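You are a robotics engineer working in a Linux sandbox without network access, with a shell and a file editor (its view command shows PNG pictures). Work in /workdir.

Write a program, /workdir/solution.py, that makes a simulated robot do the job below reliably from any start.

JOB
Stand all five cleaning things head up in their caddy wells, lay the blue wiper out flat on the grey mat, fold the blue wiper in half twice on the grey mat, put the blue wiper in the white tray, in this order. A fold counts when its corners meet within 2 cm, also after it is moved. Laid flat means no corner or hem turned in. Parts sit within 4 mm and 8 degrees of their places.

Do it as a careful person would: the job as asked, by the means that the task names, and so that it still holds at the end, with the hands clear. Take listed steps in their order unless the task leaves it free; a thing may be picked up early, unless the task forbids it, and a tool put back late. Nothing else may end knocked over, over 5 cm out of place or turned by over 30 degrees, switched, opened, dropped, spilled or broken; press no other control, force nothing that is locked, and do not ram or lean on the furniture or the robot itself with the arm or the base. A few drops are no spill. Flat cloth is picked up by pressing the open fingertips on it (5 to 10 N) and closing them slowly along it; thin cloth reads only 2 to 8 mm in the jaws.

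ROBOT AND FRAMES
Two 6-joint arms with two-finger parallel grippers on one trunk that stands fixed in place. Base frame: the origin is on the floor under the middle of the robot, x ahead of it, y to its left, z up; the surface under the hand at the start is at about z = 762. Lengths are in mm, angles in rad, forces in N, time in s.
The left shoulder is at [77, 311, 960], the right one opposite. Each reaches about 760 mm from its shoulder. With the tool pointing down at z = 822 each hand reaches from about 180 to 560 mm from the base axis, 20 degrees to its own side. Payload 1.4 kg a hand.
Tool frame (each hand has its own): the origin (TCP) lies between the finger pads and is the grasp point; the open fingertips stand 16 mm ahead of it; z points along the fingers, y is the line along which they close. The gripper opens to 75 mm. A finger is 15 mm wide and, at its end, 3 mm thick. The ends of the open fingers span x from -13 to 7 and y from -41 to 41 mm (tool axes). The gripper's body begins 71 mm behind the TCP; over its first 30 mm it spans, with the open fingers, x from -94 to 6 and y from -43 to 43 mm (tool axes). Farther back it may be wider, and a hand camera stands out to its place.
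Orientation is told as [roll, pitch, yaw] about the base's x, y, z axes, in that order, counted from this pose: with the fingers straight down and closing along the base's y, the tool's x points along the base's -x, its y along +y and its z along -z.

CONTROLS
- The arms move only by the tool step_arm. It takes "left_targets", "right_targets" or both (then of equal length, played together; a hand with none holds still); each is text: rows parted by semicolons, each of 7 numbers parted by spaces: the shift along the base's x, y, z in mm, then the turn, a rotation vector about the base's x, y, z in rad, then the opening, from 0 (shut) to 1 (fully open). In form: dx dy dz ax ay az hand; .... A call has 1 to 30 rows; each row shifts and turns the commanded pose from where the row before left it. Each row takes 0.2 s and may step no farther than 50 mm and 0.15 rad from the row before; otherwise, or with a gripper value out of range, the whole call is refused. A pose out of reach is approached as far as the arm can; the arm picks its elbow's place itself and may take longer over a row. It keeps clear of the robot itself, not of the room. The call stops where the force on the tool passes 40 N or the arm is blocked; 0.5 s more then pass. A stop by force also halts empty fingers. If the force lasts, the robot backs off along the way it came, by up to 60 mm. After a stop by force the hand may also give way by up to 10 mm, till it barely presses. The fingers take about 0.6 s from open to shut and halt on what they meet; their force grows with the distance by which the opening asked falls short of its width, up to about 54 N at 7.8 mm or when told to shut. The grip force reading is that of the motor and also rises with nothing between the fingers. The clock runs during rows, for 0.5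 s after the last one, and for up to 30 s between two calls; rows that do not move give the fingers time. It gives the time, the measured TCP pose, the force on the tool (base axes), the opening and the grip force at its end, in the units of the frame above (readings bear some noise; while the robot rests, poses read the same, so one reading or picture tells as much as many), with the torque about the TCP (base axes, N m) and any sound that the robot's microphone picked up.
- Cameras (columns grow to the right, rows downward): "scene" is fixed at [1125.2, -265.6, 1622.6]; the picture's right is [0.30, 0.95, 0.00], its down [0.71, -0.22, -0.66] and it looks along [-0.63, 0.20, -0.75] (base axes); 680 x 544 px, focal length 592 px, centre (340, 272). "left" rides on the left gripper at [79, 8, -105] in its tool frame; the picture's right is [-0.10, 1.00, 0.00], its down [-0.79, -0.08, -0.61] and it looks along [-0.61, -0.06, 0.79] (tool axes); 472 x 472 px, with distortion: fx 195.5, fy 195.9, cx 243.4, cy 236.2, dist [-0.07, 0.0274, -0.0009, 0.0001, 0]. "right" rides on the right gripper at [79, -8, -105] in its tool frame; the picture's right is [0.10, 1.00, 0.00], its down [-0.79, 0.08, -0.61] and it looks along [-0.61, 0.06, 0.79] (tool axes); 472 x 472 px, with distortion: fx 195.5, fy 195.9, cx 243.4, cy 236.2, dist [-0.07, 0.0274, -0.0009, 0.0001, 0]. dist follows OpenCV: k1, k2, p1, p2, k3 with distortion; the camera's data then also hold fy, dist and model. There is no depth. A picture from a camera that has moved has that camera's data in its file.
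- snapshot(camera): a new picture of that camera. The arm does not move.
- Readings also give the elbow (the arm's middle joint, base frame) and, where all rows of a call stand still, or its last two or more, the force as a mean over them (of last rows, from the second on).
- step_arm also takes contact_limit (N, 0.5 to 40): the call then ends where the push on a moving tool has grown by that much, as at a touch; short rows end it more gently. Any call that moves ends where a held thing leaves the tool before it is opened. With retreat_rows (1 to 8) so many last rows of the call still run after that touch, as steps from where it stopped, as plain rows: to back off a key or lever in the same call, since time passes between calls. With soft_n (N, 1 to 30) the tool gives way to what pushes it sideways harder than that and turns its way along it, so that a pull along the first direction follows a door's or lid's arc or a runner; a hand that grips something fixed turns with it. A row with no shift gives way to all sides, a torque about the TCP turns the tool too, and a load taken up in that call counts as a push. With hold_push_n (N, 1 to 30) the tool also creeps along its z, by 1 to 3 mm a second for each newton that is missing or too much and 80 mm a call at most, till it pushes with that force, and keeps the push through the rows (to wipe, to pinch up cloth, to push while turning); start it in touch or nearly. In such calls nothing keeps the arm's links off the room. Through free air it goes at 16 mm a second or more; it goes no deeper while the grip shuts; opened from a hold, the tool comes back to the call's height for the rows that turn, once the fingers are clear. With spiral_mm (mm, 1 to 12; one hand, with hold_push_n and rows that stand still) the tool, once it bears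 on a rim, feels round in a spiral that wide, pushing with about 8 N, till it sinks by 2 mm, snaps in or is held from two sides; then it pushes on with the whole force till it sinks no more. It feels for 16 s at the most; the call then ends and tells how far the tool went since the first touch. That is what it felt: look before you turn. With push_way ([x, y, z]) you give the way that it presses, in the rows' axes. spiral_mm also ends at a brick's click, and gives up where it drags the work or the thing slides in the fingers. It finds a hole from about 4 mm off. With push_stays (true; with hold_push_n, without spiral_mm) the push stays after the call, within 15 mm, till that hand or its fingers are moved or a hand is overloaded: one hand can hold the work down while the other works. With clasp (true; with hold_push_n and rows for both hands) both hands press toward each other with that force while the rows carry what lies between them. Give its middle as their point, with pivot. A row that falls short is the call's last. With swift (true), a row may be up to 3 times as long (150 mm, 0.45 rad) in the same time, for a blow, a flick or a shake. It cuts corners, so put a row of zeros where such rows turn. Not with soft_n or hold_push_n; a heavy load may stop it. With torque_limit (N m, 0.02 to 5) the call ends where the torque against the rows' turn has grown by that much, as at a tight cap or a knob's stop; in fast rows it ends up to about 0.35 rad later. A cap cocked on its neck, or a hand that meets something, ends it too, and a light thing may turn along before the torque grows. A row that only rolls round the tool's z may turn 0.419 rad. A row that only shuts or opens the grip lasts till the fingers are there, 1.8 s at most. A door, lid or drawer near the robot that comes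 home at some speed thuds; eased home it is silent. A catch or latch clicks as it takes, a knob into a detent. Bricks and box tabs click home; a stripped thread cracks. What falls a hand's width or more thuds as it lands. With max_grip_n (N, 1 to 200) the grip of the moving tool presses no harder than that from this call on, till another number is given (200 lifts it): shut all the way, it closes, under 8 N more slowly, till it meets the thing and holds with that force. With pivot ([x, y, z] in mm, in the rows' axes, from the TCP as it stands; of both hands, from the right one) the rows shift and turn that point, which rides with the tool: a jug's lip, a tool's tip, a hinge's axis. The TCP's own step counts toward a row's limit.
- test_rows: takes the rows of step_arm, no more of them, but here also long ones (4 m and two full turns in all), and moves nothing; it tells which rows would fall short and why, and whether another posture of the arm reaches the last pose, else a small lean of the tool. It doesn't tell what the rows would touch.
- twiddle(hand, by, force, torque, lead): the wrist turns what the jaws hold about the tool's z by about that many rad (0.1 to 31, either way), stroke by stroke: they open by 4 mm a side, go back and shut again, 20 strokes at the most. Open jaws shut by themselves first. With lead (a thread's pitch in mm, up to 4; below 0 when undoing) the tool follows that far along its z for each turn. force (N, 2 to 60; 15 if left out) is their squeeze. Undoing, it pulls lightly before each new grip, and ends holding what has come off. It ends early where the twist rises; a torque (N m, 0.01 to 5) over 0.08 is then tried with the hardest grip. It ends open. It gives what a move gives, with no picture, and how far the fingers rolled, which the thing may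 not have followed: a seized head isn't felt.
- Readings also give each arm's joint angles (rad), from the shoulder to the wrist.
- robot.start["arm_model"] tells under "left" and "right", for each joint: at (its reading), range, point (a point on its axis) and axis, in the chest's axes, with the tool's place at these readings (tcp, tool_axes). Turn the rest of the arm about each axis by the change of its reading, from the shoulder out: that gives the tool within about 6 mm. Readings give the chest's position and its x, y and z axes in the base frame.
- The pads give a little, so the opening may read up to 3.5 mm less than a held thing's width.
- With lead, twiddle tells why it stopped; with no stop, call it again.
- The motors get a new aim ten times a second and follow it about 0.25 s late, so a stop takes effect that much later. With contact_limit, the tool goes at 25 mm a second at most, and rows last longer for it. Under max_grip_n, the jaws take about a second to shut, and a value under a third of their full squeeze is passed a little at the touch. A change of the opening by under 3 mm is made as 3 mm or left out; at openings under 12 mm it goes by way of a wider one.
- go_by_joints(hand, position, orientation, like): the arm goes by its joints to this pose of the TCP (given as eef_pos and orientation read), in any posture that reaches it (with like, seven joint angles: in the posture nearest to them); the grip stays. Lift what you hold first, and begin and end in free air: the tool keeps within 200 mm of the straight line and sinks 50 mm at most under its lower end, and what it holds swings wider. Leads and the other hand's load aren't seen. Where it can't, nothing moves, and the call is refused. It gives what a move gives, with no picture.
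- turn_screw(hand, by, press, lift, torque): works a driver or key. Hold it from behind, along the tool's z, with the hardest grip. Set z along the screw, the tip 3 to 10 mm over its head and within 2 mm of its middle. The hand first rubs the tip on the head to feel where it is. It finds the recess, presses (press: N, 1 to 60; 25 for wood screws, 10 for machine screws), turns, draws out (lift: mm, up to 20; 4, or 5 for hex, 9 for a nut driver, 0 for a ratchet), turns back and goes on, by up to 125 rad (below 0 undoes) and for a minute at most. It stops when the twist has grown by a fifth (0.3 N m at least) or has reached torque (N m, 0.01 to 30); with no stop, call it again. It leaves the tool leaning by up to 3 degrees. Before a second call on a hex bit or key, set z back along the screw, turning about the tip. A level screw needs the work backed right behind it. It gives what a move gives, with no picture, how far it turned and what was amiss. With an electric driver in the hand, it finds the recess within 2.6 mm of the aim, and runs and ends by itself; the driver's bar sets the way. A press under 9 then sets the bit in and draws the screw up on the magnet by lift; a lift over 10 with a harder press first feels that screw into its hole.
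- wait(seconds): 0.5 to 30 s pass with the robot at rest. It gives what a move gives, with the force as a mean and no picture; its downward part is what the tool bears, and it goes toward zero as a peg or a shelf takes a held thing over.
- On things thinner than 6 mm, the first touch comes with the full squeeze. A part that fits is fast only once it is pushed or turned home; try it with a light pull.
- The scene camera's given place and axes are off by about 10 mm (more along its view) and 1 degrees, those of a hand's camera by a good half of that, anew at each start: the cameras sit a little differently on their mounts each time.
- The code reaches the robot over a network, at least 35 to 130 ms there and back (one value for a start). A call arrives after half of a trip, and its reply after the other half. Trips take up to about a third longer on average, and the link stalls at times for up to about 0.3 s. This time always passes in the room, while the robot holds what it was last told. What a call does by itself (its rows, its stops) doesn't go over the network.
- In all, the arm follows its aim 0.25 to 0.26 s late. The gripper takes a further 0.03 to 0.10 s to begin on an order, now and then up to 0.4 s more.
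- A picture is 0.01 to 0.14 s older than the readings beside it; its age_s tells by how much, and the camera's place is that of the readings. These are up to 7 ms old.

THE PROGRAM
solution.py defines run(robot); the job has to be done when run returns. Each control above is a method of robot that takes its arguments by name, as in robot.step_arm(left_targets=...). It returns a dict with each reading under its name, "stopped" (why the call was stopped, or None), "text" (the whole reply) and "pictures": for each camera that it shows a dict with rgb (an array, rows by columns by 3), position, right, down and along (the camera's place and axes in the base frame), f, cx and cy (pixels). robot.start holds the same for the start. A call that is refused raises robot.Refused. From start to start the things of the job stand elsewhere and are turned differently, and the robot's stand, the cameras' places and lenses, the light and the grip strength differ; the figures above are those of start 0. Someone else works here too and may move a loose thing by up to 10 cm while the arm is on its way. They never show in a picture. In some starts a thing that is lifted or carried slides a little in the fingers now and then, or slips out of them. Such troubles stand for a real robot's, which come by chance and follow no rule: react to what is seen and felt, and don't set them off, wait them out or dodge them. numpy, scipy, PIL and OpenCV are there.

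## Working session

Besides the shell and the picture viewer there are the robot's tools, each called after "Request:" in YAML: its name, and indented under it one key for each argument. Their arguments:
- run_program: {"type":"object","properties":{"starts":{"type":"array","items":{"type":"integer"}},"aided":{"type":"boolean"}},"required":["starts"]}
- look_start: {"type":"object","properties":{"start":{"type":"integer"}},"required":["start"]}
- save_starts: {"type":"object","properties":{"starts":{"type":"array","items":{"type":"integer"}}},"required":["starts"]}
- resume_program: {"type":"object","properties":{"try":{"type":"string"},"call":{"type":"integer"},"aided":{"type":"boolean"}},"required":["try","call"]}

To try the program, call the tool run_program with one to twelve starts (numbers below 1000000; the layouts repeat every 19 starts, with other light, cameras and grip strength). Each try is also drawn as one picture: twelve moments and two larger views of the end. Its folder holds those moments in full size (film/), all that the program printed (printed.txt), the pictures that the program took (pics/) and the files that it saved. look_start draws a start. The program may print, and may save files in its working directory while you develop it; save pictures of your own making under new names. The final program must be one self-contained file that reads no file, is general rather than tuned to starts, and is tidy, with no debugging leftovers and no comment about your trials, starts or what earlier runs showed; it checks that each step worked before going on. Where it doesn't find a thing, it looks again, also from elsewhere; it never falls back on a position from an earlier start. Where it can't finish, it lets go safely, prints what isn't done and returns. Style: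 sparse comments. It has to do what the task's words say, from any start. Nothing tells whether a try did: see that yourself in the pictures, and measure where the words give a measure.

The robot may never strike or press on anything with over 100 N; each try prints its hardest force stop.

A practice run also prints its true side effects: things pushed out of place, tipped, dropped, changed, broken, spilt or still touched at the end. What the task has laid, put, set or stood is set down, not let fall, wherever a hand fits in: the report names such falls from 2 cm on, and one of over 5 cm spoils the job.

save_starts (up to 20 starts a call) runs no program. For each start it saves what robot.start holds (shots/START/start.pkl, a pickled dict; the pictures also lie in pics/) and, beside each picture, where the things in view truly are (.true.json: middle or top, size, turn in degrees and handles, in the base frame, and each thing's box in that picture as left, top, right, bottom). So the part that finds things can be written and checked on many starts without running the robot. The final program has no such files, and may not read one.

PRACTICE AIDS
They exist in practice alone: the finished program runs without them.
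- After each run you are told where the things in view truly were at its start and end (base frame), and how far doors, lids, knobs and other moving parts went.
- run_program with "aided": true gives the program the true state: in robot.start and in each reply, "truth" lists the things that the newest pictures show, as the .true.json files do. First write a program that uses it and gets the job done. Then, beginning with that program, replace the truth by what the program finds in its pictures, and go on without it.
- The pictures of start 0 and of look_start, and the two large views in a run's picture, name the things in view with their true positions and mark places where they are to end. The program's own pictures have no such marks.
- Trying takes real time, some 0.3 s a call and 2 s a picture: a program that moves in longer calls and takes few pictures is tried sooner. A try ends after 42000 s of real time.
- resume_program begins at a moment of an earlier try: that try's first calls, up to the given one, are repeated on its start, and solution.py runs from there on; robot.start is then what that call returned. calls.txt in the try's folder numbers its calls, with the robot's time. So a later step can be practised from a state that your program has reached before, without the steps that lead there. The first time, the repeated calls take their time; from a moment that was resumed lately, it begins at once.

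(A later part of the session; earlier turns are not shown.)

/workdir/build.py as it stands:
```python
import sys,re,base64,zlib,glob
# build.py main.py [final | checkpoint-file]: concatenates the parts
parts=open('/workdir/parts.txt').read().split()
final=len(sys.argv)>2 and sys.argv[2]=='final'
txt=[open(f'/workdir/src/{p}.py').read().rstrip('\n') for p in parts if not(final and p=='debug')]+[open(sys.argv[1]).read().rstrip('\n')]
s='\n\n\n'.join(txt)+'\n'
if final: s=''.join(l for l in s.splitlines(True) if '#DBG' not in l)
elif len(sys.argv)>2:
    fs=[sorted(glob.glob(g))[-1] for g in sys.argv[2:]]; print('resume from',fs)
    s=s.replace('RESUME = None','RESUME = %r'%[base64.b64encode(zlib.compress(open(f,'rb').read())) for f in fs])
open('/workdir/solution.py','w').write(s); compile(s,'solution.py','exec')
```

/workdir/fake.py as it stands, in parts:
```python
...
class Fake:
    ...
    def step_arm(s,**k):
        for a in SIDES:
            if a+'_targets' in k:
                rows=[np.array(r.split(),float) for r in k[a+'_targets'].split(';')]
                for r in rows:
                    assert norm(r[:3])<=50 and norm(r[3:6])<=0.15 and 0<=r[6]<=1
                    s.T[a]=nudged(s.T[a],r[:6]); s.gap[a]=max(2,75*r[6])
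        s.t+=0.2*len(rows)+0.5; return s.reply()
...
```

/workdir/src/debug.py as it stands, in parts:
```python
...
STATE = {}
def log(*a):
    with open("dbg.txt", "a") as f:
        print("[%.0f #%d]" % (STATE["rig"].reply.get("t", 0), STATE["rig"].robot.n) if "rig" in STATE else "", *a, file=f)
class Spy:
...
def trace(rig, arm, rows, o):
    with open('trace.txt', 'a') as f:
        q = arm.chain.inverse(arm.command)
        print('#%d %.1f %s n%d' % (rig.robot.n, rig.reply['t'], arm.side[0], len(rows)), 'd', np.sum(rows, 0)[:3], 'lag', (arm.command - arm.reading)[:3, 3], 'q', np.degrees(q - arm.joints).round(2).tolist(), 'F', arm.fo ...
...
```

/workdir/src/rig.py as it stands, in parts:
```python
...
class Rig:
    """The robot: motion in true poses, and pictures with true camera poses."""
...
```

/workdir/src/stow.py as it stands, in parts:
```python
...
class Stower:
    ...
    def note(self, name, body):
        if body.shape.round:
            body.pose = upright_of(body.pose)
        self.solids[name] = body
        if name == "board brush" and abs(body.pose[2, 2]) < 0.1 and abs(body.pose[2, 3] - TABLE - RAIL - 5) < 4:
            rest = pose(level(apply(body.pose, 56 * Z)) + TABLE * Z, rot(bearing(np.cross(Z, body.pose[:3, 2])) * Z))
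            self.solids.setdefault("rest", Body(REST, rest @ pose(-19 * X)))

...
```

View /workdir/v/a.png

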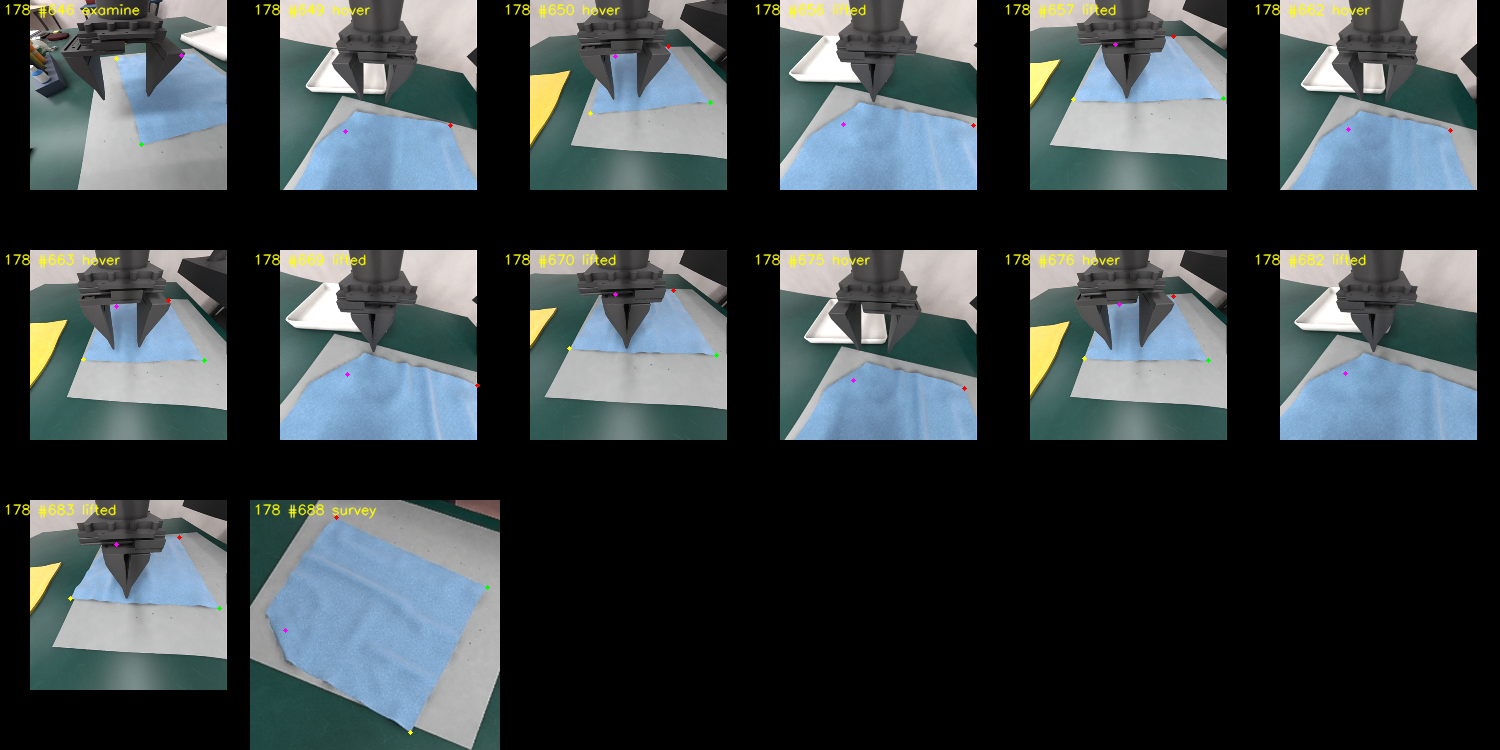

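```bash
cd /workdir && awk '{n=substr($1,2)+0} (n>=353&&n<=360)||(n>=378&&n<=391)||(n>=568&&n<=576)||(n>=609&&n<=620)' runs/139_start178/trace.txt | sed -E 's/ q \[.*\] F/ F/' | cut -c1-120
```

```text
#353 582.2 r n14 d [-134.6  -17.6  -80.1] lag [-10.9  -6.1  -6.9] F [-0.2  1.3 -1.2]  
#353 582.2 l n14 d [-140.5  -16.   -79.9] lag [-4.6  6.5  0.6] F [ 0.8 -0.3  1.2]  
#354 583.0 r n2 d [-10.9  -6.1  -6.9] lag [-10.6  -6.8  -7. ] F [ 1.   1.8 -0.6]  
#354 583.0 l n2 d [-4.6  6.5  0.6] lag [-11.8   2.1  -2.8] F [ 0.  -2.9 -1.2]  
#355 583.8 r n2 d [-10.6  -6.8  -7. ] lag [-10.2  -7.2  -6.8] F [0.7 3.3 0.5]  
#355 583.8 l n2 d [-11.8   2.1  -2.8] lag [-14.    0.7  -4.1] F [-0.7 -2.7 -1.7]  
#356 585.0 l n3 d [-0.1 -0.  -0. ] lag [-3.  -9.3 -4.6] F [ 0.4 -1.2  0.6]  
#357 586.4 l n4 d [ 1.2 31.6 50.5] lag [  3.5 -13.    1.3] F [ 2.  -2.1 -1.7]  
#358 590.5 l n17 d [-108.8  144.2  171.7] lag [  1.6 -13.4   0.5] F [ 0.8 -0.1 -0.4]  
#359 591.9 r n3 d [0. 0. 0.] lag [ -7.2   2.  -15.8] F [ 0.6 -0.5  3.9]  
#360 593.2 r n4 d [  0.6 -30.7  49.5] lag [-1.8  5.8  1.6] F [ 1.   0.1 -2.3]  
#378 622.1 r n1 d [ 0.2 -8.1 -0.2] lag [ -1.5 -10.7  -0.4] F [2.2 5.5 3.6]  
#378 622.1 l n1 d [-0.   8.1 -0.1] lag [ 1.1  0.4 -3.2] F [ 1.2 -2.6 -0.4]  
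#379 622.9 r n1 d [ 0.2 -8.1 -0.2] lag [ -3.2 -18.4  -1.7] F [0.6 5.7 1.2]  
#379 622.9 l n1 d [-0.1  8.1 -0.1] lag [ 1.   5.3 -4.5] F [-0.1 -3.8 -0.7]  
#381 629.7 r n30 d [  32.6   20.4 -238.5] lag [-3.  -6.3 -2.3] F [-2.2 -0.1 -1. ]  
#381 629.7 l n30 d [  32.2  -15.2 -238.3] lag [ 1.3 -2.9 -3.8] F [-0.9 -0.7  0.7]  
#382 632.1 r n9 d [127.4   0.4 -73.6] lag [  0.3 -13.1  -6.1] F [ 4.3  4.  -0.5]  
#382 632.1 l n9 d [131.5  -1.  -75.8] lag [ 7.7 -0.2 -3.3] F [ 0.7 -1.3  0.7]  
#383 633.4 r n1 d [  0.3 -13.1  -6.1] lag [-1.7 -6.5 -0.9] F [ 2.3  6.3 -0.3]  
#383 633.4 l n1 d [ 7.7 -0.2 -3.3] lag [ 3.6  4.6 -2.8] F [-4.  -2.4  0.8]  
#385 636.8 r n12 d [-12.9 -29.2 -26.1] lag [-17.3 -12.2 -22. ] F [-3.1  1.7  4.8]  
#385 636.8 l n12 d [ -5.4  24.5 -20.9] lag [ -0.4   6.7 -17. ] F [-2.9 -2.2  5.1]  
#388 638.5 r n4 d [-0.1 -0.6 60. ] lag [ 0.8 14.9 13.9] F [-0.2 -0.7  0. ]  
#388 638.5 l n4 d [-0.8  0.4 60.4] lag [  4.8 -10.    3.6] F [ 5.7 -1.  -0.4]  
#389 639.7 r n3 d [-0.7 -0.9 60.3] lag [ 0.2 18.7 14.1] F [-1.6 -0.8 -0.6]  
#390 643.8 r n17 d [-297.6 -399.   128.1] lag [-2.7 19.1  6.5] F [ 1.2 -0.9  1. ]  
#391 647.0 l n13 d [-302.   206.5  185.4] lag [  3.4 -12.5   3.2] F [1.8 0.9 2.6]  
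#568 953.6 l n1 d [-0.   8.1 -0.1] lag [ 1.2 16.3  5. ] F [ 1.  -5.6  0.5]  
#568 953.6 r n1 d [ 0.1 -8.2 -0.1] lag [ 0.1 -8.2  4.1] F [1.7 6.5 0.7]  
#570 956.9 r n30 d [ -80.4    6.  -171.2] lag [-222.1   77.  -153.6] F [-0.9  1.4 -0.3]  
#570 956.9 l n30 d [ -77.2  -19.7 -173.2] lag [-218.2   79.1 -159. ] F [-3.6  0.1 -0.8]  
#571 963.1 r n28 d [-294.9   72.6 -186.3] lag [-5.   4.8 -7.2] F [1.1 4.8 1.2]  
#571 963.1 l n28 d [-296.8   78.1 -192.7] lag [-10.8  17.   -3.3] F [ 0.4 -4.4  0.9]  
#573 965.4 r n7 d [ -0.8 -46.7   5.5] lag [-4.7 21.6  3.1] F [-0.3  0.8 -1.5]  
#573 965.4 l n7 d [ 2.2 46.4  7.6] lag [ -1.9 -12.2   1.9] F [-0.4 -0.8 -1. ]  
#574 966.8 r n4 d [ 0.9 -0.2 59.7] lag [-2.7 22.8  5.7] F [-0.3 -1.1 -2.2]  
#574 966.8 l n4 d [ 0.6  0.5 59.4] lag [ -0.9 -14.6   2.8] F [-1.   0.4 -1. ]  
#575 971.1 l n18 d [-76.  208.8 158.4] lag [ -2.5 -13.1   2.5] F [-0.6 -0.1 -1. ]  
#576 974.1 r n12 d [ -85.1 -274.1  157.4] lag [-4.2 21.2  5.4] F [-1.9  1.2 -1.9]  
#610 1030.5 r n30 d [  32.9   18.3 -238.4] lag [-3.8  2.2 -2.5] F [-4.2  0.9 -1.1]  
#610 1030.5 l n30 d [  31.2  -12.7 -238.3] lag [-4.8  4.1 -1.2] F [-1.5 -3.  -0.4]  
#611 1033.0 r n9 d [128.1   0.9 -74.1] lag [-2.1 -2.5 -1.9] F [ 4.7  5.2 -1.8]  
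#611 1033.0 l n9 d [132.   -1.6 -75.8] lag [ 3.5  8.7 -5. ] F [-0.9 -3.4  0.4]  
#612 1033.9 r n1 d [-2.1 -2.5 -1.9] lag [-4.4 -4.6 -2.6] F [ 0.8  5.  -0.1]  
#612 1033.9 l n1 d [ 3.5  8.7 -5. ] lag [0.1 3.6 0.9] F [ 4.7 -3.7  2. ]  
#614 1037.1 r n12 d [-12.1 -28.3 -24.9] lag [-15.5  -8.5 -20.9] F [0.4 2.9 5.6]  
#614 1037.1 l n12 d [ -5.6  24.2 -20.7] lag [ -2.4   3.7 -16.5] F [ 1.4 -4.   7.4]  
#617 1038.8 r n4 d [-0.  -0.6 60. ] lag [-0.1 21.  10.2] F [ 5.4  2.6 -1.4]  
#617 1038.8 l n4 d [-0.8  0.4 60.4] lag [  4.9 -18.5   6.6] F [ 3.7 -0.5 -0.2]  
#618 1040.1 r n3 d [-0.7 -0.9 60.3] lag [-1.5 21.4 12.1] F [ 4.4  2.8 -1.1]  
#619 1044.0 r n16 d [-298.4 -379.1  126.9] lag [-4.1 23.7  5.6] F [ 1.7 -0.7  1.3]  
#620 1047.0 l n12 d [-301.7  186.5  184.7] lag [  1.1 -20.9   4. ] F [-0.1 -0.7  0.4]  
```

```bash
cd /workdir; cat > t_31.py <<'EOF'
import glob,re,sys,numpy as np
for d in sorted(sum((glob.glob(f'runs/{r}_start*') for r in sys.argv[1:]),[])):
    ev=[(int(m[1]),m[2]) for l in open(d+'/dbg.txt') if (m:=re.match(r'\[\d+ #(\d+)\] stopped (.*)',l))]
    rows=[]
    for l in open(d+'/trace.txt'):
        m=re.match(r'#(\d+) \S+ (\w) n(\d+) d \[(.*?)\] lag \[(.*?)\]',l)
        dd=np.array(m[4].split(),float); 
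        if dd[2]>90 and int(m[3])>8 and abs(dd[1])>100: rows.append((int(m[1]),m[2],np.array(m[5].split(),float)))
    if not ev: continue
    print(d[5:],end=' ')
    cuts=[0]+[n for k,(n,_) in enumerate(ev) if k==0 or n-ev[k-1][0]>6]+[99999]
    for a,b in zip(cuts,cuts[1:]):
        if a: print('\n   #%d %s'%(a,re.sub(r"None \[.row \d+ \(|stopped in |the arm would |the commanded.*",'',dict(ev)[a])[:62]),end=' ')
        for s in 'rl':
            L=[r[2] for r in rows if r[1]==s and a+3<r[0]<b]
            if L: print(s,np.median(L,0).round().astype(int),end=' ')
    print()
EOF
python3 t_31.py 127 135 138 139
cat > src/exp_t.py <<'EOF'
def run(robot):
    rig = Rig(Spy(robot)); STATE["rig"] = rig; R, L = rig.right, rig.left
    def show(tag, r=None):
        if r: rig.note(r)
        log(tag, R.reading[:3, 3], L.reading[:3, 3], r and {k: v for k, v in r.items() if k not in robot.start and k != "text"}, r and r["stopped"], r and [l for l in r["text"].split("\n") if not l.startswith(("left_", "right_", "chest", "t:", "truth"))][:3])
    def wiggle():
        for _ in range(2):
            for d in (40, -40): show("  wiggle %d" % d, robot.step_arm(right_targets=f"{d} 0 0 0 0 0 1", left_targets=f"{d} 0 0 0 0 0 1"))
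    def home():
        show("joints", robot.go_by_joints(hand="right", position=[400, -200, 840], orientation=[0, 0, 0]))
        show("joints", robot.go_by_joints(hand="left", position=[400, 300, 900], orientation=[0, 0, 0]))
    home(); wiggle()
    show("body", robot.step_arm(right_targets=";".join(["-30 0 0 0 0 0 1"] * 8), left_targets=";".join(["0 20 0 0 0 0 1"] * 8))); wiggle()
    home()
    show("reach", robot.step_arm(right_targets=";".join(["45 0 0 0 0 0 1"] * 9), left_targets=";".join(["0 20 0 0 0 0 1"] * 9)))
    show("back", robot.step_arm(right_targets="-45 0 0 0 0 0 1;-45 0 0 0 0 0 1")); wiggle()
    home()
    show("same", robot.go_by_joints(hand="right", position=[400, -200, 840], orientation=[0, 0, 0]))
    show("near", robot.go_by_joints(hand="right", position=[410, -200, 840], orientation=[0, 0, 0]))
    show("other", robot.step_arm(right_targets=";".join(["0 30 0 0 0 0 1"] * 9), left_targets=";".join(["0 -30 0 0 0 0 1"] * 9))); wiggle()
EOF
python3 build.py src/exp_t.py
```

```text
127_start133 r [-1  0  0] l [-2  2  2] 
   #328 row 7: meet the robot's body; short by 5.0 mm and 0.017 rad)"] r [ 1 -1  1] l [-2  2  1] 
127_start138 r [-3  0  0] l [-2  0  0] 
   #259 row 6 (right hand): the held thing left the tool;  r [2 1 6] l [-4 -2  3] 
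127_start141 r [-5  2 -1] l [0 0 2] 
   #944 row 12: joint 3 at its end (1 is at the shoulder); short by 13 r [-4  5 -4] l [-1 -8 -4] 
127_start145 l [-2  0  2] 
   #225 row 6: meet the robot's body; short by 6.0 mm and 0.017 rad)"] r [18  5  8] l [ 0 -1  2] 
   #289 row 1 (right hand): the held thing left the tool;  r [0 1 0] l [-1 -1  5] 
127_start147 r [-2  3  0] 
   #196 row 6 (right hand): the held thing left the tool;  r [-1 -2  2] l [-2 -2  4] 
127_start149 r [-1  2  0] l [-2  1  0] 
   #279 row 6 (right hand): the held thing left the tool;  r [1 2 3] l [ 0 -2  5] 
127_start151 r [-3  0 -1] l [-1  1  1] 
   #327 row 6 (right hand): the held thing left the tool;  r [-2 -2  2] l [-1  4 -2] 
135_start152 l [-1  1  2] 
   #197 row 6 (left hand): the held thing left the tool;  r [ 0 -4  1] l [ 1 -1  2] 
   #335 row 5: meet the robot's body; short by 9.0 mm and 0.017 rad)"] r [13 18 24] 
   #368 row 11: joint 3 at its end (1 is at the shoulder); short by 6. r [-3  8  0] l [  4 -18   5] 
   #455 row 15: joint 4 at its end (1 is at the shoulder); short by 31 r [-3  8  1] l [ 8 -1 -1] 
135_start155 l [-3  0  1] 
   #209 row 6 (right hand): the held thing left the tool;  r [-1 -1  1] l [-4 -1  0] 
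   #420 row 28: meet the other arm; short by 23.0 mm and 0.07 rad)'] 
135_start156 r [0 1 0] l [-3 -1  0] 
   #688 row 6 (right hand): the held thing left the tool;  r [2 0 4] l [-5 -2  6] 
   #1024 row 6 (right hand): the held thing left the tool;  r [ 2 -1  4] l [-3 -2  9] 
135_start157 r [-3  0 -1] l [-2 -1  2] 
   #249 row 5 (right hand): the held thing left the tool;  r [-2 -2  4] l [-2  3 -3] 
135_start158 r [-1  0  1] l [-2 -2  0] 
   #525 row 1 (right hand): the held thing left the tool;  r [0 2 2] l [-2 -1  1] 
135_start161 r [-3  1  0] l [-3  0  0] 
   #194 row 6 (right hand): the held thing left the tool;  r [ 0 -2  3] l [-5  1 -2] 
   #262 row 13: the arm can't take that pose from this posture; short  r [-1 -1  3] l [-1  0  3] 
135_start163 r [1 0 2] l [0 1 3] 
   #334 row 4 (right hand): the held thing left the tool;  r [1 2 5] l [-1  0  3] 
138_start165 r [-1  1 -2] l [-3  2 -3] 
   #603 row 27 (right hand): the held thing left the tool;  r [-2  1  2] l [-5 -1 -5] 
138_start166 r [-2  0  1] l [0 0 1] 
   #535 row 11: the arm can't take that pose from this posture; short  r [ 0 -1  1] l [ 0 -3  0] 
138_start167 r [-2  0  1] l [-2 -2  1] 
   #373 row 7 (right hand): the held thing left the tool;  r [1 0 0] l [-4 -3  4] 
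138_start168 r [-2  1  0] l [ 1 -2  1] 
   #445 row 6 (left hand): the held thing left the tool;  r [-2  0 -1] l [-2  0  2] 
138_start169 r [-1  0  0] l [-2  2  0] 
   #704 row 6 (right hand): the held thing left the tool;  r [3 2 4] l [0 0 4] 
138_start170 r [-2  0  3] l [-2  0 -1] 
   #816 row 6 (right hand): the held thing left the tool;  
138_start171 r [-1 -1 -1] l [1 2 2] 
   #876 row 1: the arm can't take that pose from this posture; short b r [ 0 -2  0] 
138_start172 r [0 0 0] l [-2 -2  2] 
   #775 row 7 (right hand): the held thing left the tool;  
   #783 row 1: meet the robot's body; short by 7.0 mm and 0.0 rad)"] 
   #795 row 1: meet the robot's body; short by 4.0 mm and 0.0 rad)"] r [14 15 19] 
138_start173 r [0 0 2] 
   #135 row 5 (left hand): the held thing left the tool;  r [-1  0  1] l [ 0  3 -1] 
   #844 row 3: the arm can't take that pose from this posture; short b 
139_start176 l [-2 -1  0] 
   #143 row 4 (left hand): the held thing left the tool;  r [-2  3 -2] l [-2  0  1] 
139_start177 r [1 1 1] l [-1 -1  1] 
   #282 row 6 (right hand): the held thing left the tool;  r [-1 -3  2] l [-1  0  2] 
139_start178 
   #175 row 4 (left hand): the held thing left the tool;  r [-2 -1 -2] l [0 0 1] 
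   #353 row 14: meet the robot's body; short by 10.0 mm and 0.052 rad) r [-3  5  5] l [  2 -13   0] 
   #382 row 9: the arm can't take that pose from this posture; short b r [-3 18  6] l [  3 -12   3] 
   #570 row 11: the arm can't take that pose from this posture; short  r [-5 21  4] l [ -4 -13   2] 
   #611 row 9: the arm can't take that pose from this posture; short b r [-3 23  6] l [  2 -21   4] 
   #917 row 8: meet the robot's body; short by 4.0 mm and 0.017 rad)"] r [14  9 37] 
   #936 row 5 (right hand): the held thing left the tool;  r [ 2  7 10] l [  1 -19   2] 
139_start179 r [-2  0 -1] l [0 2 2] 
   #498 row 7: meet the other arm; short by 7.0 mm and 0.017 rad)'] r [-2  1  1] l [-4  1 -5] 
139_start180 r [-2  0  0] l [-3  0  0] 
   #370 row 6 (right hand): the held thing left the tool;  r [-2 -1  0] l [-3 -4  2] 
139_start183 l [-3 -2  1] 
   #225 row 6: meet the robot's body; short by 5.0 mm and 0.017 rad)"] r [15  0 14] l [-3  0  3] 
   #542 row 6: joint 3 at its end (1 is at the shoulder); short by 9.0 r [4 9 8] l [-2  0 -1] 
   #1068 row 14: the arm can't take that pose from this posture; short  
139_start186 r [-2  0  1] l [ 1 -2  2] 
   #499 row 6 (right hand): the held thing left the tool;  r [-1  1 -1] l [-2  1  1] 
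139_start187 r [-2 -2 -2] l [-2 -1  0] 
   #128 row 4 (left hand): the held thing left the tool;  r [-5 -5  0] l [-1 -2  0] 
   #783 row 6 (left hand): the held thing left the tool;  r [0 1 0] l [0 2 1] 
```

Request:
run_program:
  starts: [178]
  aided: true

```text
start 178: the program ran to its end; ended at 28 s after 28 calls; force stops 0; side effects: none; picture: runs/141_start178/film.png
truly, at the start (base frame, mm): cleaning caddy middle [527.0, 471.0, 778.0], turned -147.0 degrees; alcohol dispenser middle [405.0, 338.0, 806.0], turned -57.0 degrees; swab tube middle [371.0, 465.0, 803.0], turned -90.0 degrees; flux pen middle [244.0, 432.0, 777.0], turned 0.0 degrees; board brush middle [288.0, 425.0, 776.0], turned -3.0 degrees; cleaning gel bottle middle [229.0, 342.0, 804.0], turned -93.0 degrees; blue wiper middle [313.0, -239.0, 779.0], its own corners [[264.0, -199.0, 761.0], [279.0, -318.0, 770.0], [318.0, -296.0, 789.0], [380.0, -165.0, 761.0]], 27% lying open; grey mat top [405.0, 100.0, 762.0], turned -90.0 degrees; wiper tray top [618.0, -209.0, 764.0], turned -77.0 degrees; white tray middle [618.0, -209.0, 772.0], turned -77.0 degrees
truly, at the end (base frame, mm): cleaning caddy middle [527.0, 471.0, 778.0], turned -147.0 degrees; alcohol dispenser middle [405.0, 338.0, 806.0], turned -57.0 degrees; swab tube middle [371.0, 465.0, 803.0], turned -90.0 degrees; flux pen middle [244.0, 432.0, 777.0], turned 0.0 degrees; board brush middle [288.0, 425.0, 776.0], turned -3.0 degrees; cleaning gel bottle middle [229.0, 342.0, 804.0], turned -93.0 degrees; blue wiper middle [313.0, -239.0, 779.0], its own corners [[264.0, -199.0, 761.0], [279.0, -318.0, 770.0], [318.0, -296.0, 789.0], [380.0, -165.0, 761.0]], 27% lying open; grey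 mat top [405.0, 100.0, 762.0], turned -90.0 degrees; wiper tray top [618.0, -209.0, 764.0], turned -77.0 degrees; white tray middle [618.0, -209.0, 772.0], turned -77.0 degrees
```

```bash
cd /workdir && cut -c1-520 runs/141_start178/dbg.txt
```

```text
[1 #0] joints [ 404.9 -201.8  841.2] [311.  242.4 991.4] {} None []
[2 #0] joints [ 404.1 -200.7  841.7] [399.3 300.1 898. ] {} None []
[3 #0]   wiggle 40 [ 438.9 -200.6  842.3] [438.5 299.9 901.4] {"left joints allow a turn about the tool's z of": [2.094, -2.094], "right joints allow a turn about the tool's z of": [1.745, -2.269]} None ["left joints allow a turn about the tool's z of: [2.094, -2.094]", "right joints allow a turn about the tool's z of: [1.745, -2.269]"]
[4 #0]   wiggle -40 [ 400.4 -202.6  839.7] [399.8 301.1 899.2] {"left joints allow a turn about the tool's z of": [2.094, -2.094], "right joints allow a turn about the tool's z of": [1.745, -2.443]} None ["left joints allow a turn about the tool's z of: [2.094, -2.094]", "right joints allow a turn about the tool's z of: [1.745, -2.443]"]
[5 #0]   wiggle 40 [ 440.2 -199.5  842.5] [437.9 300.5 899. ] {"left joints allow a turn about the tool's z of": [2.094, -2.094], "right joints allow a turn about the tool's z of": [1.745, -2.269]} None ["left joints allow a turn about the tool's z of: [2.094, -2.094]", "right joints allow a turn about the tool's z of: [1.745, -2.269]"]
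[6 #0]   wiggle -40 [ 401.8 -201.8  840.6] [401.5 299.9 898. ] {"left joints allow a turn about the tool's z of": [2.094, -2.094], "right joints allow a turn about the tool's z of": [1.745, -2.443]} None ["left joints allow a turn about the tool's z of: [2.094, -2.094]", "right joints allow a turn about the tool's z of: [1.745, -2.443]"]
[8 #0] body [ 172.6 -199.2  840.7] [401.4 461.9 901.7] {'right hand out of reach, approached as far as the arm can': "row 8 (row 8: the arm would meet the robot's body; short by 11.0 mm and 0.0 rad)", "left joints allow a turn about the tool's z of": [1.571, -2.443], "right joints allow a turn about the tool's z of": [0.0, 0.0]} None ["right hand out of reach, approached as far as the arm can: row 8 (row 8: the arm would meet the robot's body; short by 11.0 mm and 0.0 rad)", "left joints allow a turn about the tool
[8 #0]   wiggle 40 [ 211.  -199.5  840.1] [438.9 462.1 902. ] {"left joints allow a turn about the tool's z of": [1.745, -2.443], "right joints allow a turn about the tool's z of": [1.571, -1.571]} None ["left joints allow a turn about the tool's z of: [1.745, -2.443]", "right joints allow a turn about the tool's z of: [1.571, -1.571]"]
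[9 #0]   wiggle -40 [ 172.6 -200.7  839.7] [399.6 460.3 899.1] {"left joints allow a turn about the tool's z of": [1.571, -2.443], "right joints allow a turn about the tool's z of": [0.0, 0.0]} None ["left joints allow a turn about the tool's z of: [1.571, -2.443]", "right joints allow a turn about the tool's z of: [0.0, 0.0]"]
[10 #0]   wiggle 40 [ 209.7 -200.7  841.5] [438.2 461.2 901.3] {"left joints allow a turn about the tool's z of": [1.745, -2.443], "right joints allow a turn about the tool's z of": [1.571, -1.571]} None ["left joints allow a turn about the tool's z of: [1.745, -2.443]", "right joints allow a turn about the tool's z of: [1.571, -1.571]"]
[11 #0]   wiggle -40 [ 172.7 -201.2  840.6] [398.9 460.4 897.8] {"left joints allow a turn about the tool's z of": [1.571, -2.443], "right joints allow a turn about the tool's z of": [0.0, 0.0]} None ["left joints allow a turn about the tool's z of: [1.571, -2.443]", "right joints allow a turn about the tool's z of: [0.0, 0.0]"]
[12 #0] joints [ 399.5 -200.1  840.6] [398.5 460.1 897.6] {} None []
[13 #0] joints [ 401.2 -200.   840.7] [400.5 299.1 898.3] {} None []
[14 #0] reach [ 546.2 -201.4  835.4] [398.3 360.5 900.4] {'right hand out of reach, approached as far as the arm can': 'row 3 (row 3: joint 4 at its end (1 is at the shoulder); short by 7.0 mm and 0.0 rad)', "left joints allow a turn about the tool's z of": [1.92, -2.269], "right joints allow a turn about the tool's z of": [1.92, -2.269]} None ['right hand out of reach, approached as far as the arm can: row 3 (row 3: joint 4 at its end (1 is at the shoulder); short by 7.0 mm and 0.0 rad)', "left joints allow a turn
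[16 #0] back [ 441.  -201.6  840.9] [398.5 360.4 900.3] {"right joints allow a turn about the tool's z of": [1.745, -2.269]} None ["right joints allow a turn about the tool's z of: [1.745, -2.269]"]
[16 #0]   wiggle 40 [ 475.3 -199.   840.3] [438.1 362.4 899.7] {"left joints allow a turn about the tool's z of": [1.92, -2.269], "right joints allow a turn about the tool's z of": [1.92, -2.269]} None ["left joints allow a turn about the tool's z of: [1.92, -2.269]", "right joints allow a turn about the tool's z of: [1.92, -2.269]"]
[17 #0]   wiggle -40 [ 436.6 -203.5  837.5] [401.5 360.9 897.7] {"left joints allow a turn about the tool's z of": [1.92, -2.269], "right joints allow a turn about the tool's z of": [1.745, -2.269]} None ["left joints allow a turn about the tool's z of: [1.92, -2.269]", "right joints allow a turn about the tool's z of: [1.745, -2.269]"]
[18 #0]   wiggle 40 [ 476.3 -198.5  841.2] [439.  362.9 898.8] {"left joints allow a turn about the tool's z of": [1.92, -2.269], "right joints allow a turn about the tool's z of": [1.92, -2.269]} None ["left joints allow a turn about the tool's z of: [1.92, -2.269]", "right joints allow a turn about the tool's z of: [1.92, -2.269]"]
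[19 #0]   wiggle -40 [ 436.8 -202.6  837.5] [400.9 360.5 897.9] {"left joints allow a turn about the tool's z of": [1.92, -2.269], "right joints allow a turn about the tool's z of": [1.745, -2.269]} None ["left joints allow a turn about the tool's z of: [1.92, -2.269]", "right joints allow a turn about the tool's z of: [1.745, -2.269]"]
[20 #0] joints [ 400.3 -201.4  838. ] [400.1 360.6 897. ] {} None []
[20 #0] joints [ 399.1 -201.3  838.3] [399.9 300.8 898.7] {} None []
[21 #0] same [ 399.1 -201.3  838.3] [399.7 300.3 898.6] {} None []
[22 #0] near [ 410.3 -199.7  841.4] [399.7 300.3 898.6] {} None []
[24 #0] other [408.  -10.4 841.3] [399.  115.8 901.3] {'left hand out of reach, approached as far as the arm can': 'row 7 (row 7: the arm would meet the other arm; short by 27.0 mm and 0.0 rad)', 'right hand out of reach, approached as far as the arm can': 'row 7 (row 7: the arm would meet the other arm; short by 20.0 mm and 0.0 rad)', "left joints allow a turn about the tool's z of": [0.0, -1.571], "right joints allow a turn about the tool's z of": [1.396, 0.0]} None ['left hand out of reach, approached as far as 
[25 #0]   wiggle 40 [450.1  -9.1 842.2] [438.  114.6 901.7] {"left joints allow a turn about the tool's z of": [0.0, -1.571], "right joints allow a turn about the tool's z of": [1.396, 0.0]} None ["left joints allow a turn about the tool's z of: [0.0, -1.571]", "right joints allow a turn about the tool's z of: [1.396, 0.0]"]
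[26 #0]   wiggle -40 [406.3 -13.  838.7] [398.  114.6 899.6] {"left joints allow a turn about the tool's z of": [0.0, -1.571], "right joints allow a turn about the tool's z of": [1.396, 0.0]} None ["left joints allow a turn about the tool's z of: [0.0, -1.571]", "right joints allow a turn about the tool's z of: [1.396, 0.0]"]
[27 #0]   wiggle 40 [446.5 -12.7 837.6] [436.8 115.3 902.6] {"left joints allow a turn about the tool's z of": [0.0, -1.571], "right joints allow a turn about the tool's z of": [1.396, 0.0]} None ["left joints allow a turn about the tool's z of: [0.0, -1.571]", "right joints allow a turn about the tool's z of: [1.396, 0.0]"]
[28 #0]   wiggle -40 [408.9 -11.3 838.7] [398.7 118.1 899.9] {"left joints allow a turn about the tool's z of": [0.0, -1.571], "right joints allow a turn about the tool's z of": [1.396, 0.0]} None ["left joints allow a turn about the tool's z of: [0.0, -1.571]", "right joints allow a turn about the tool's z of: [1.396, 0.0]"]
```

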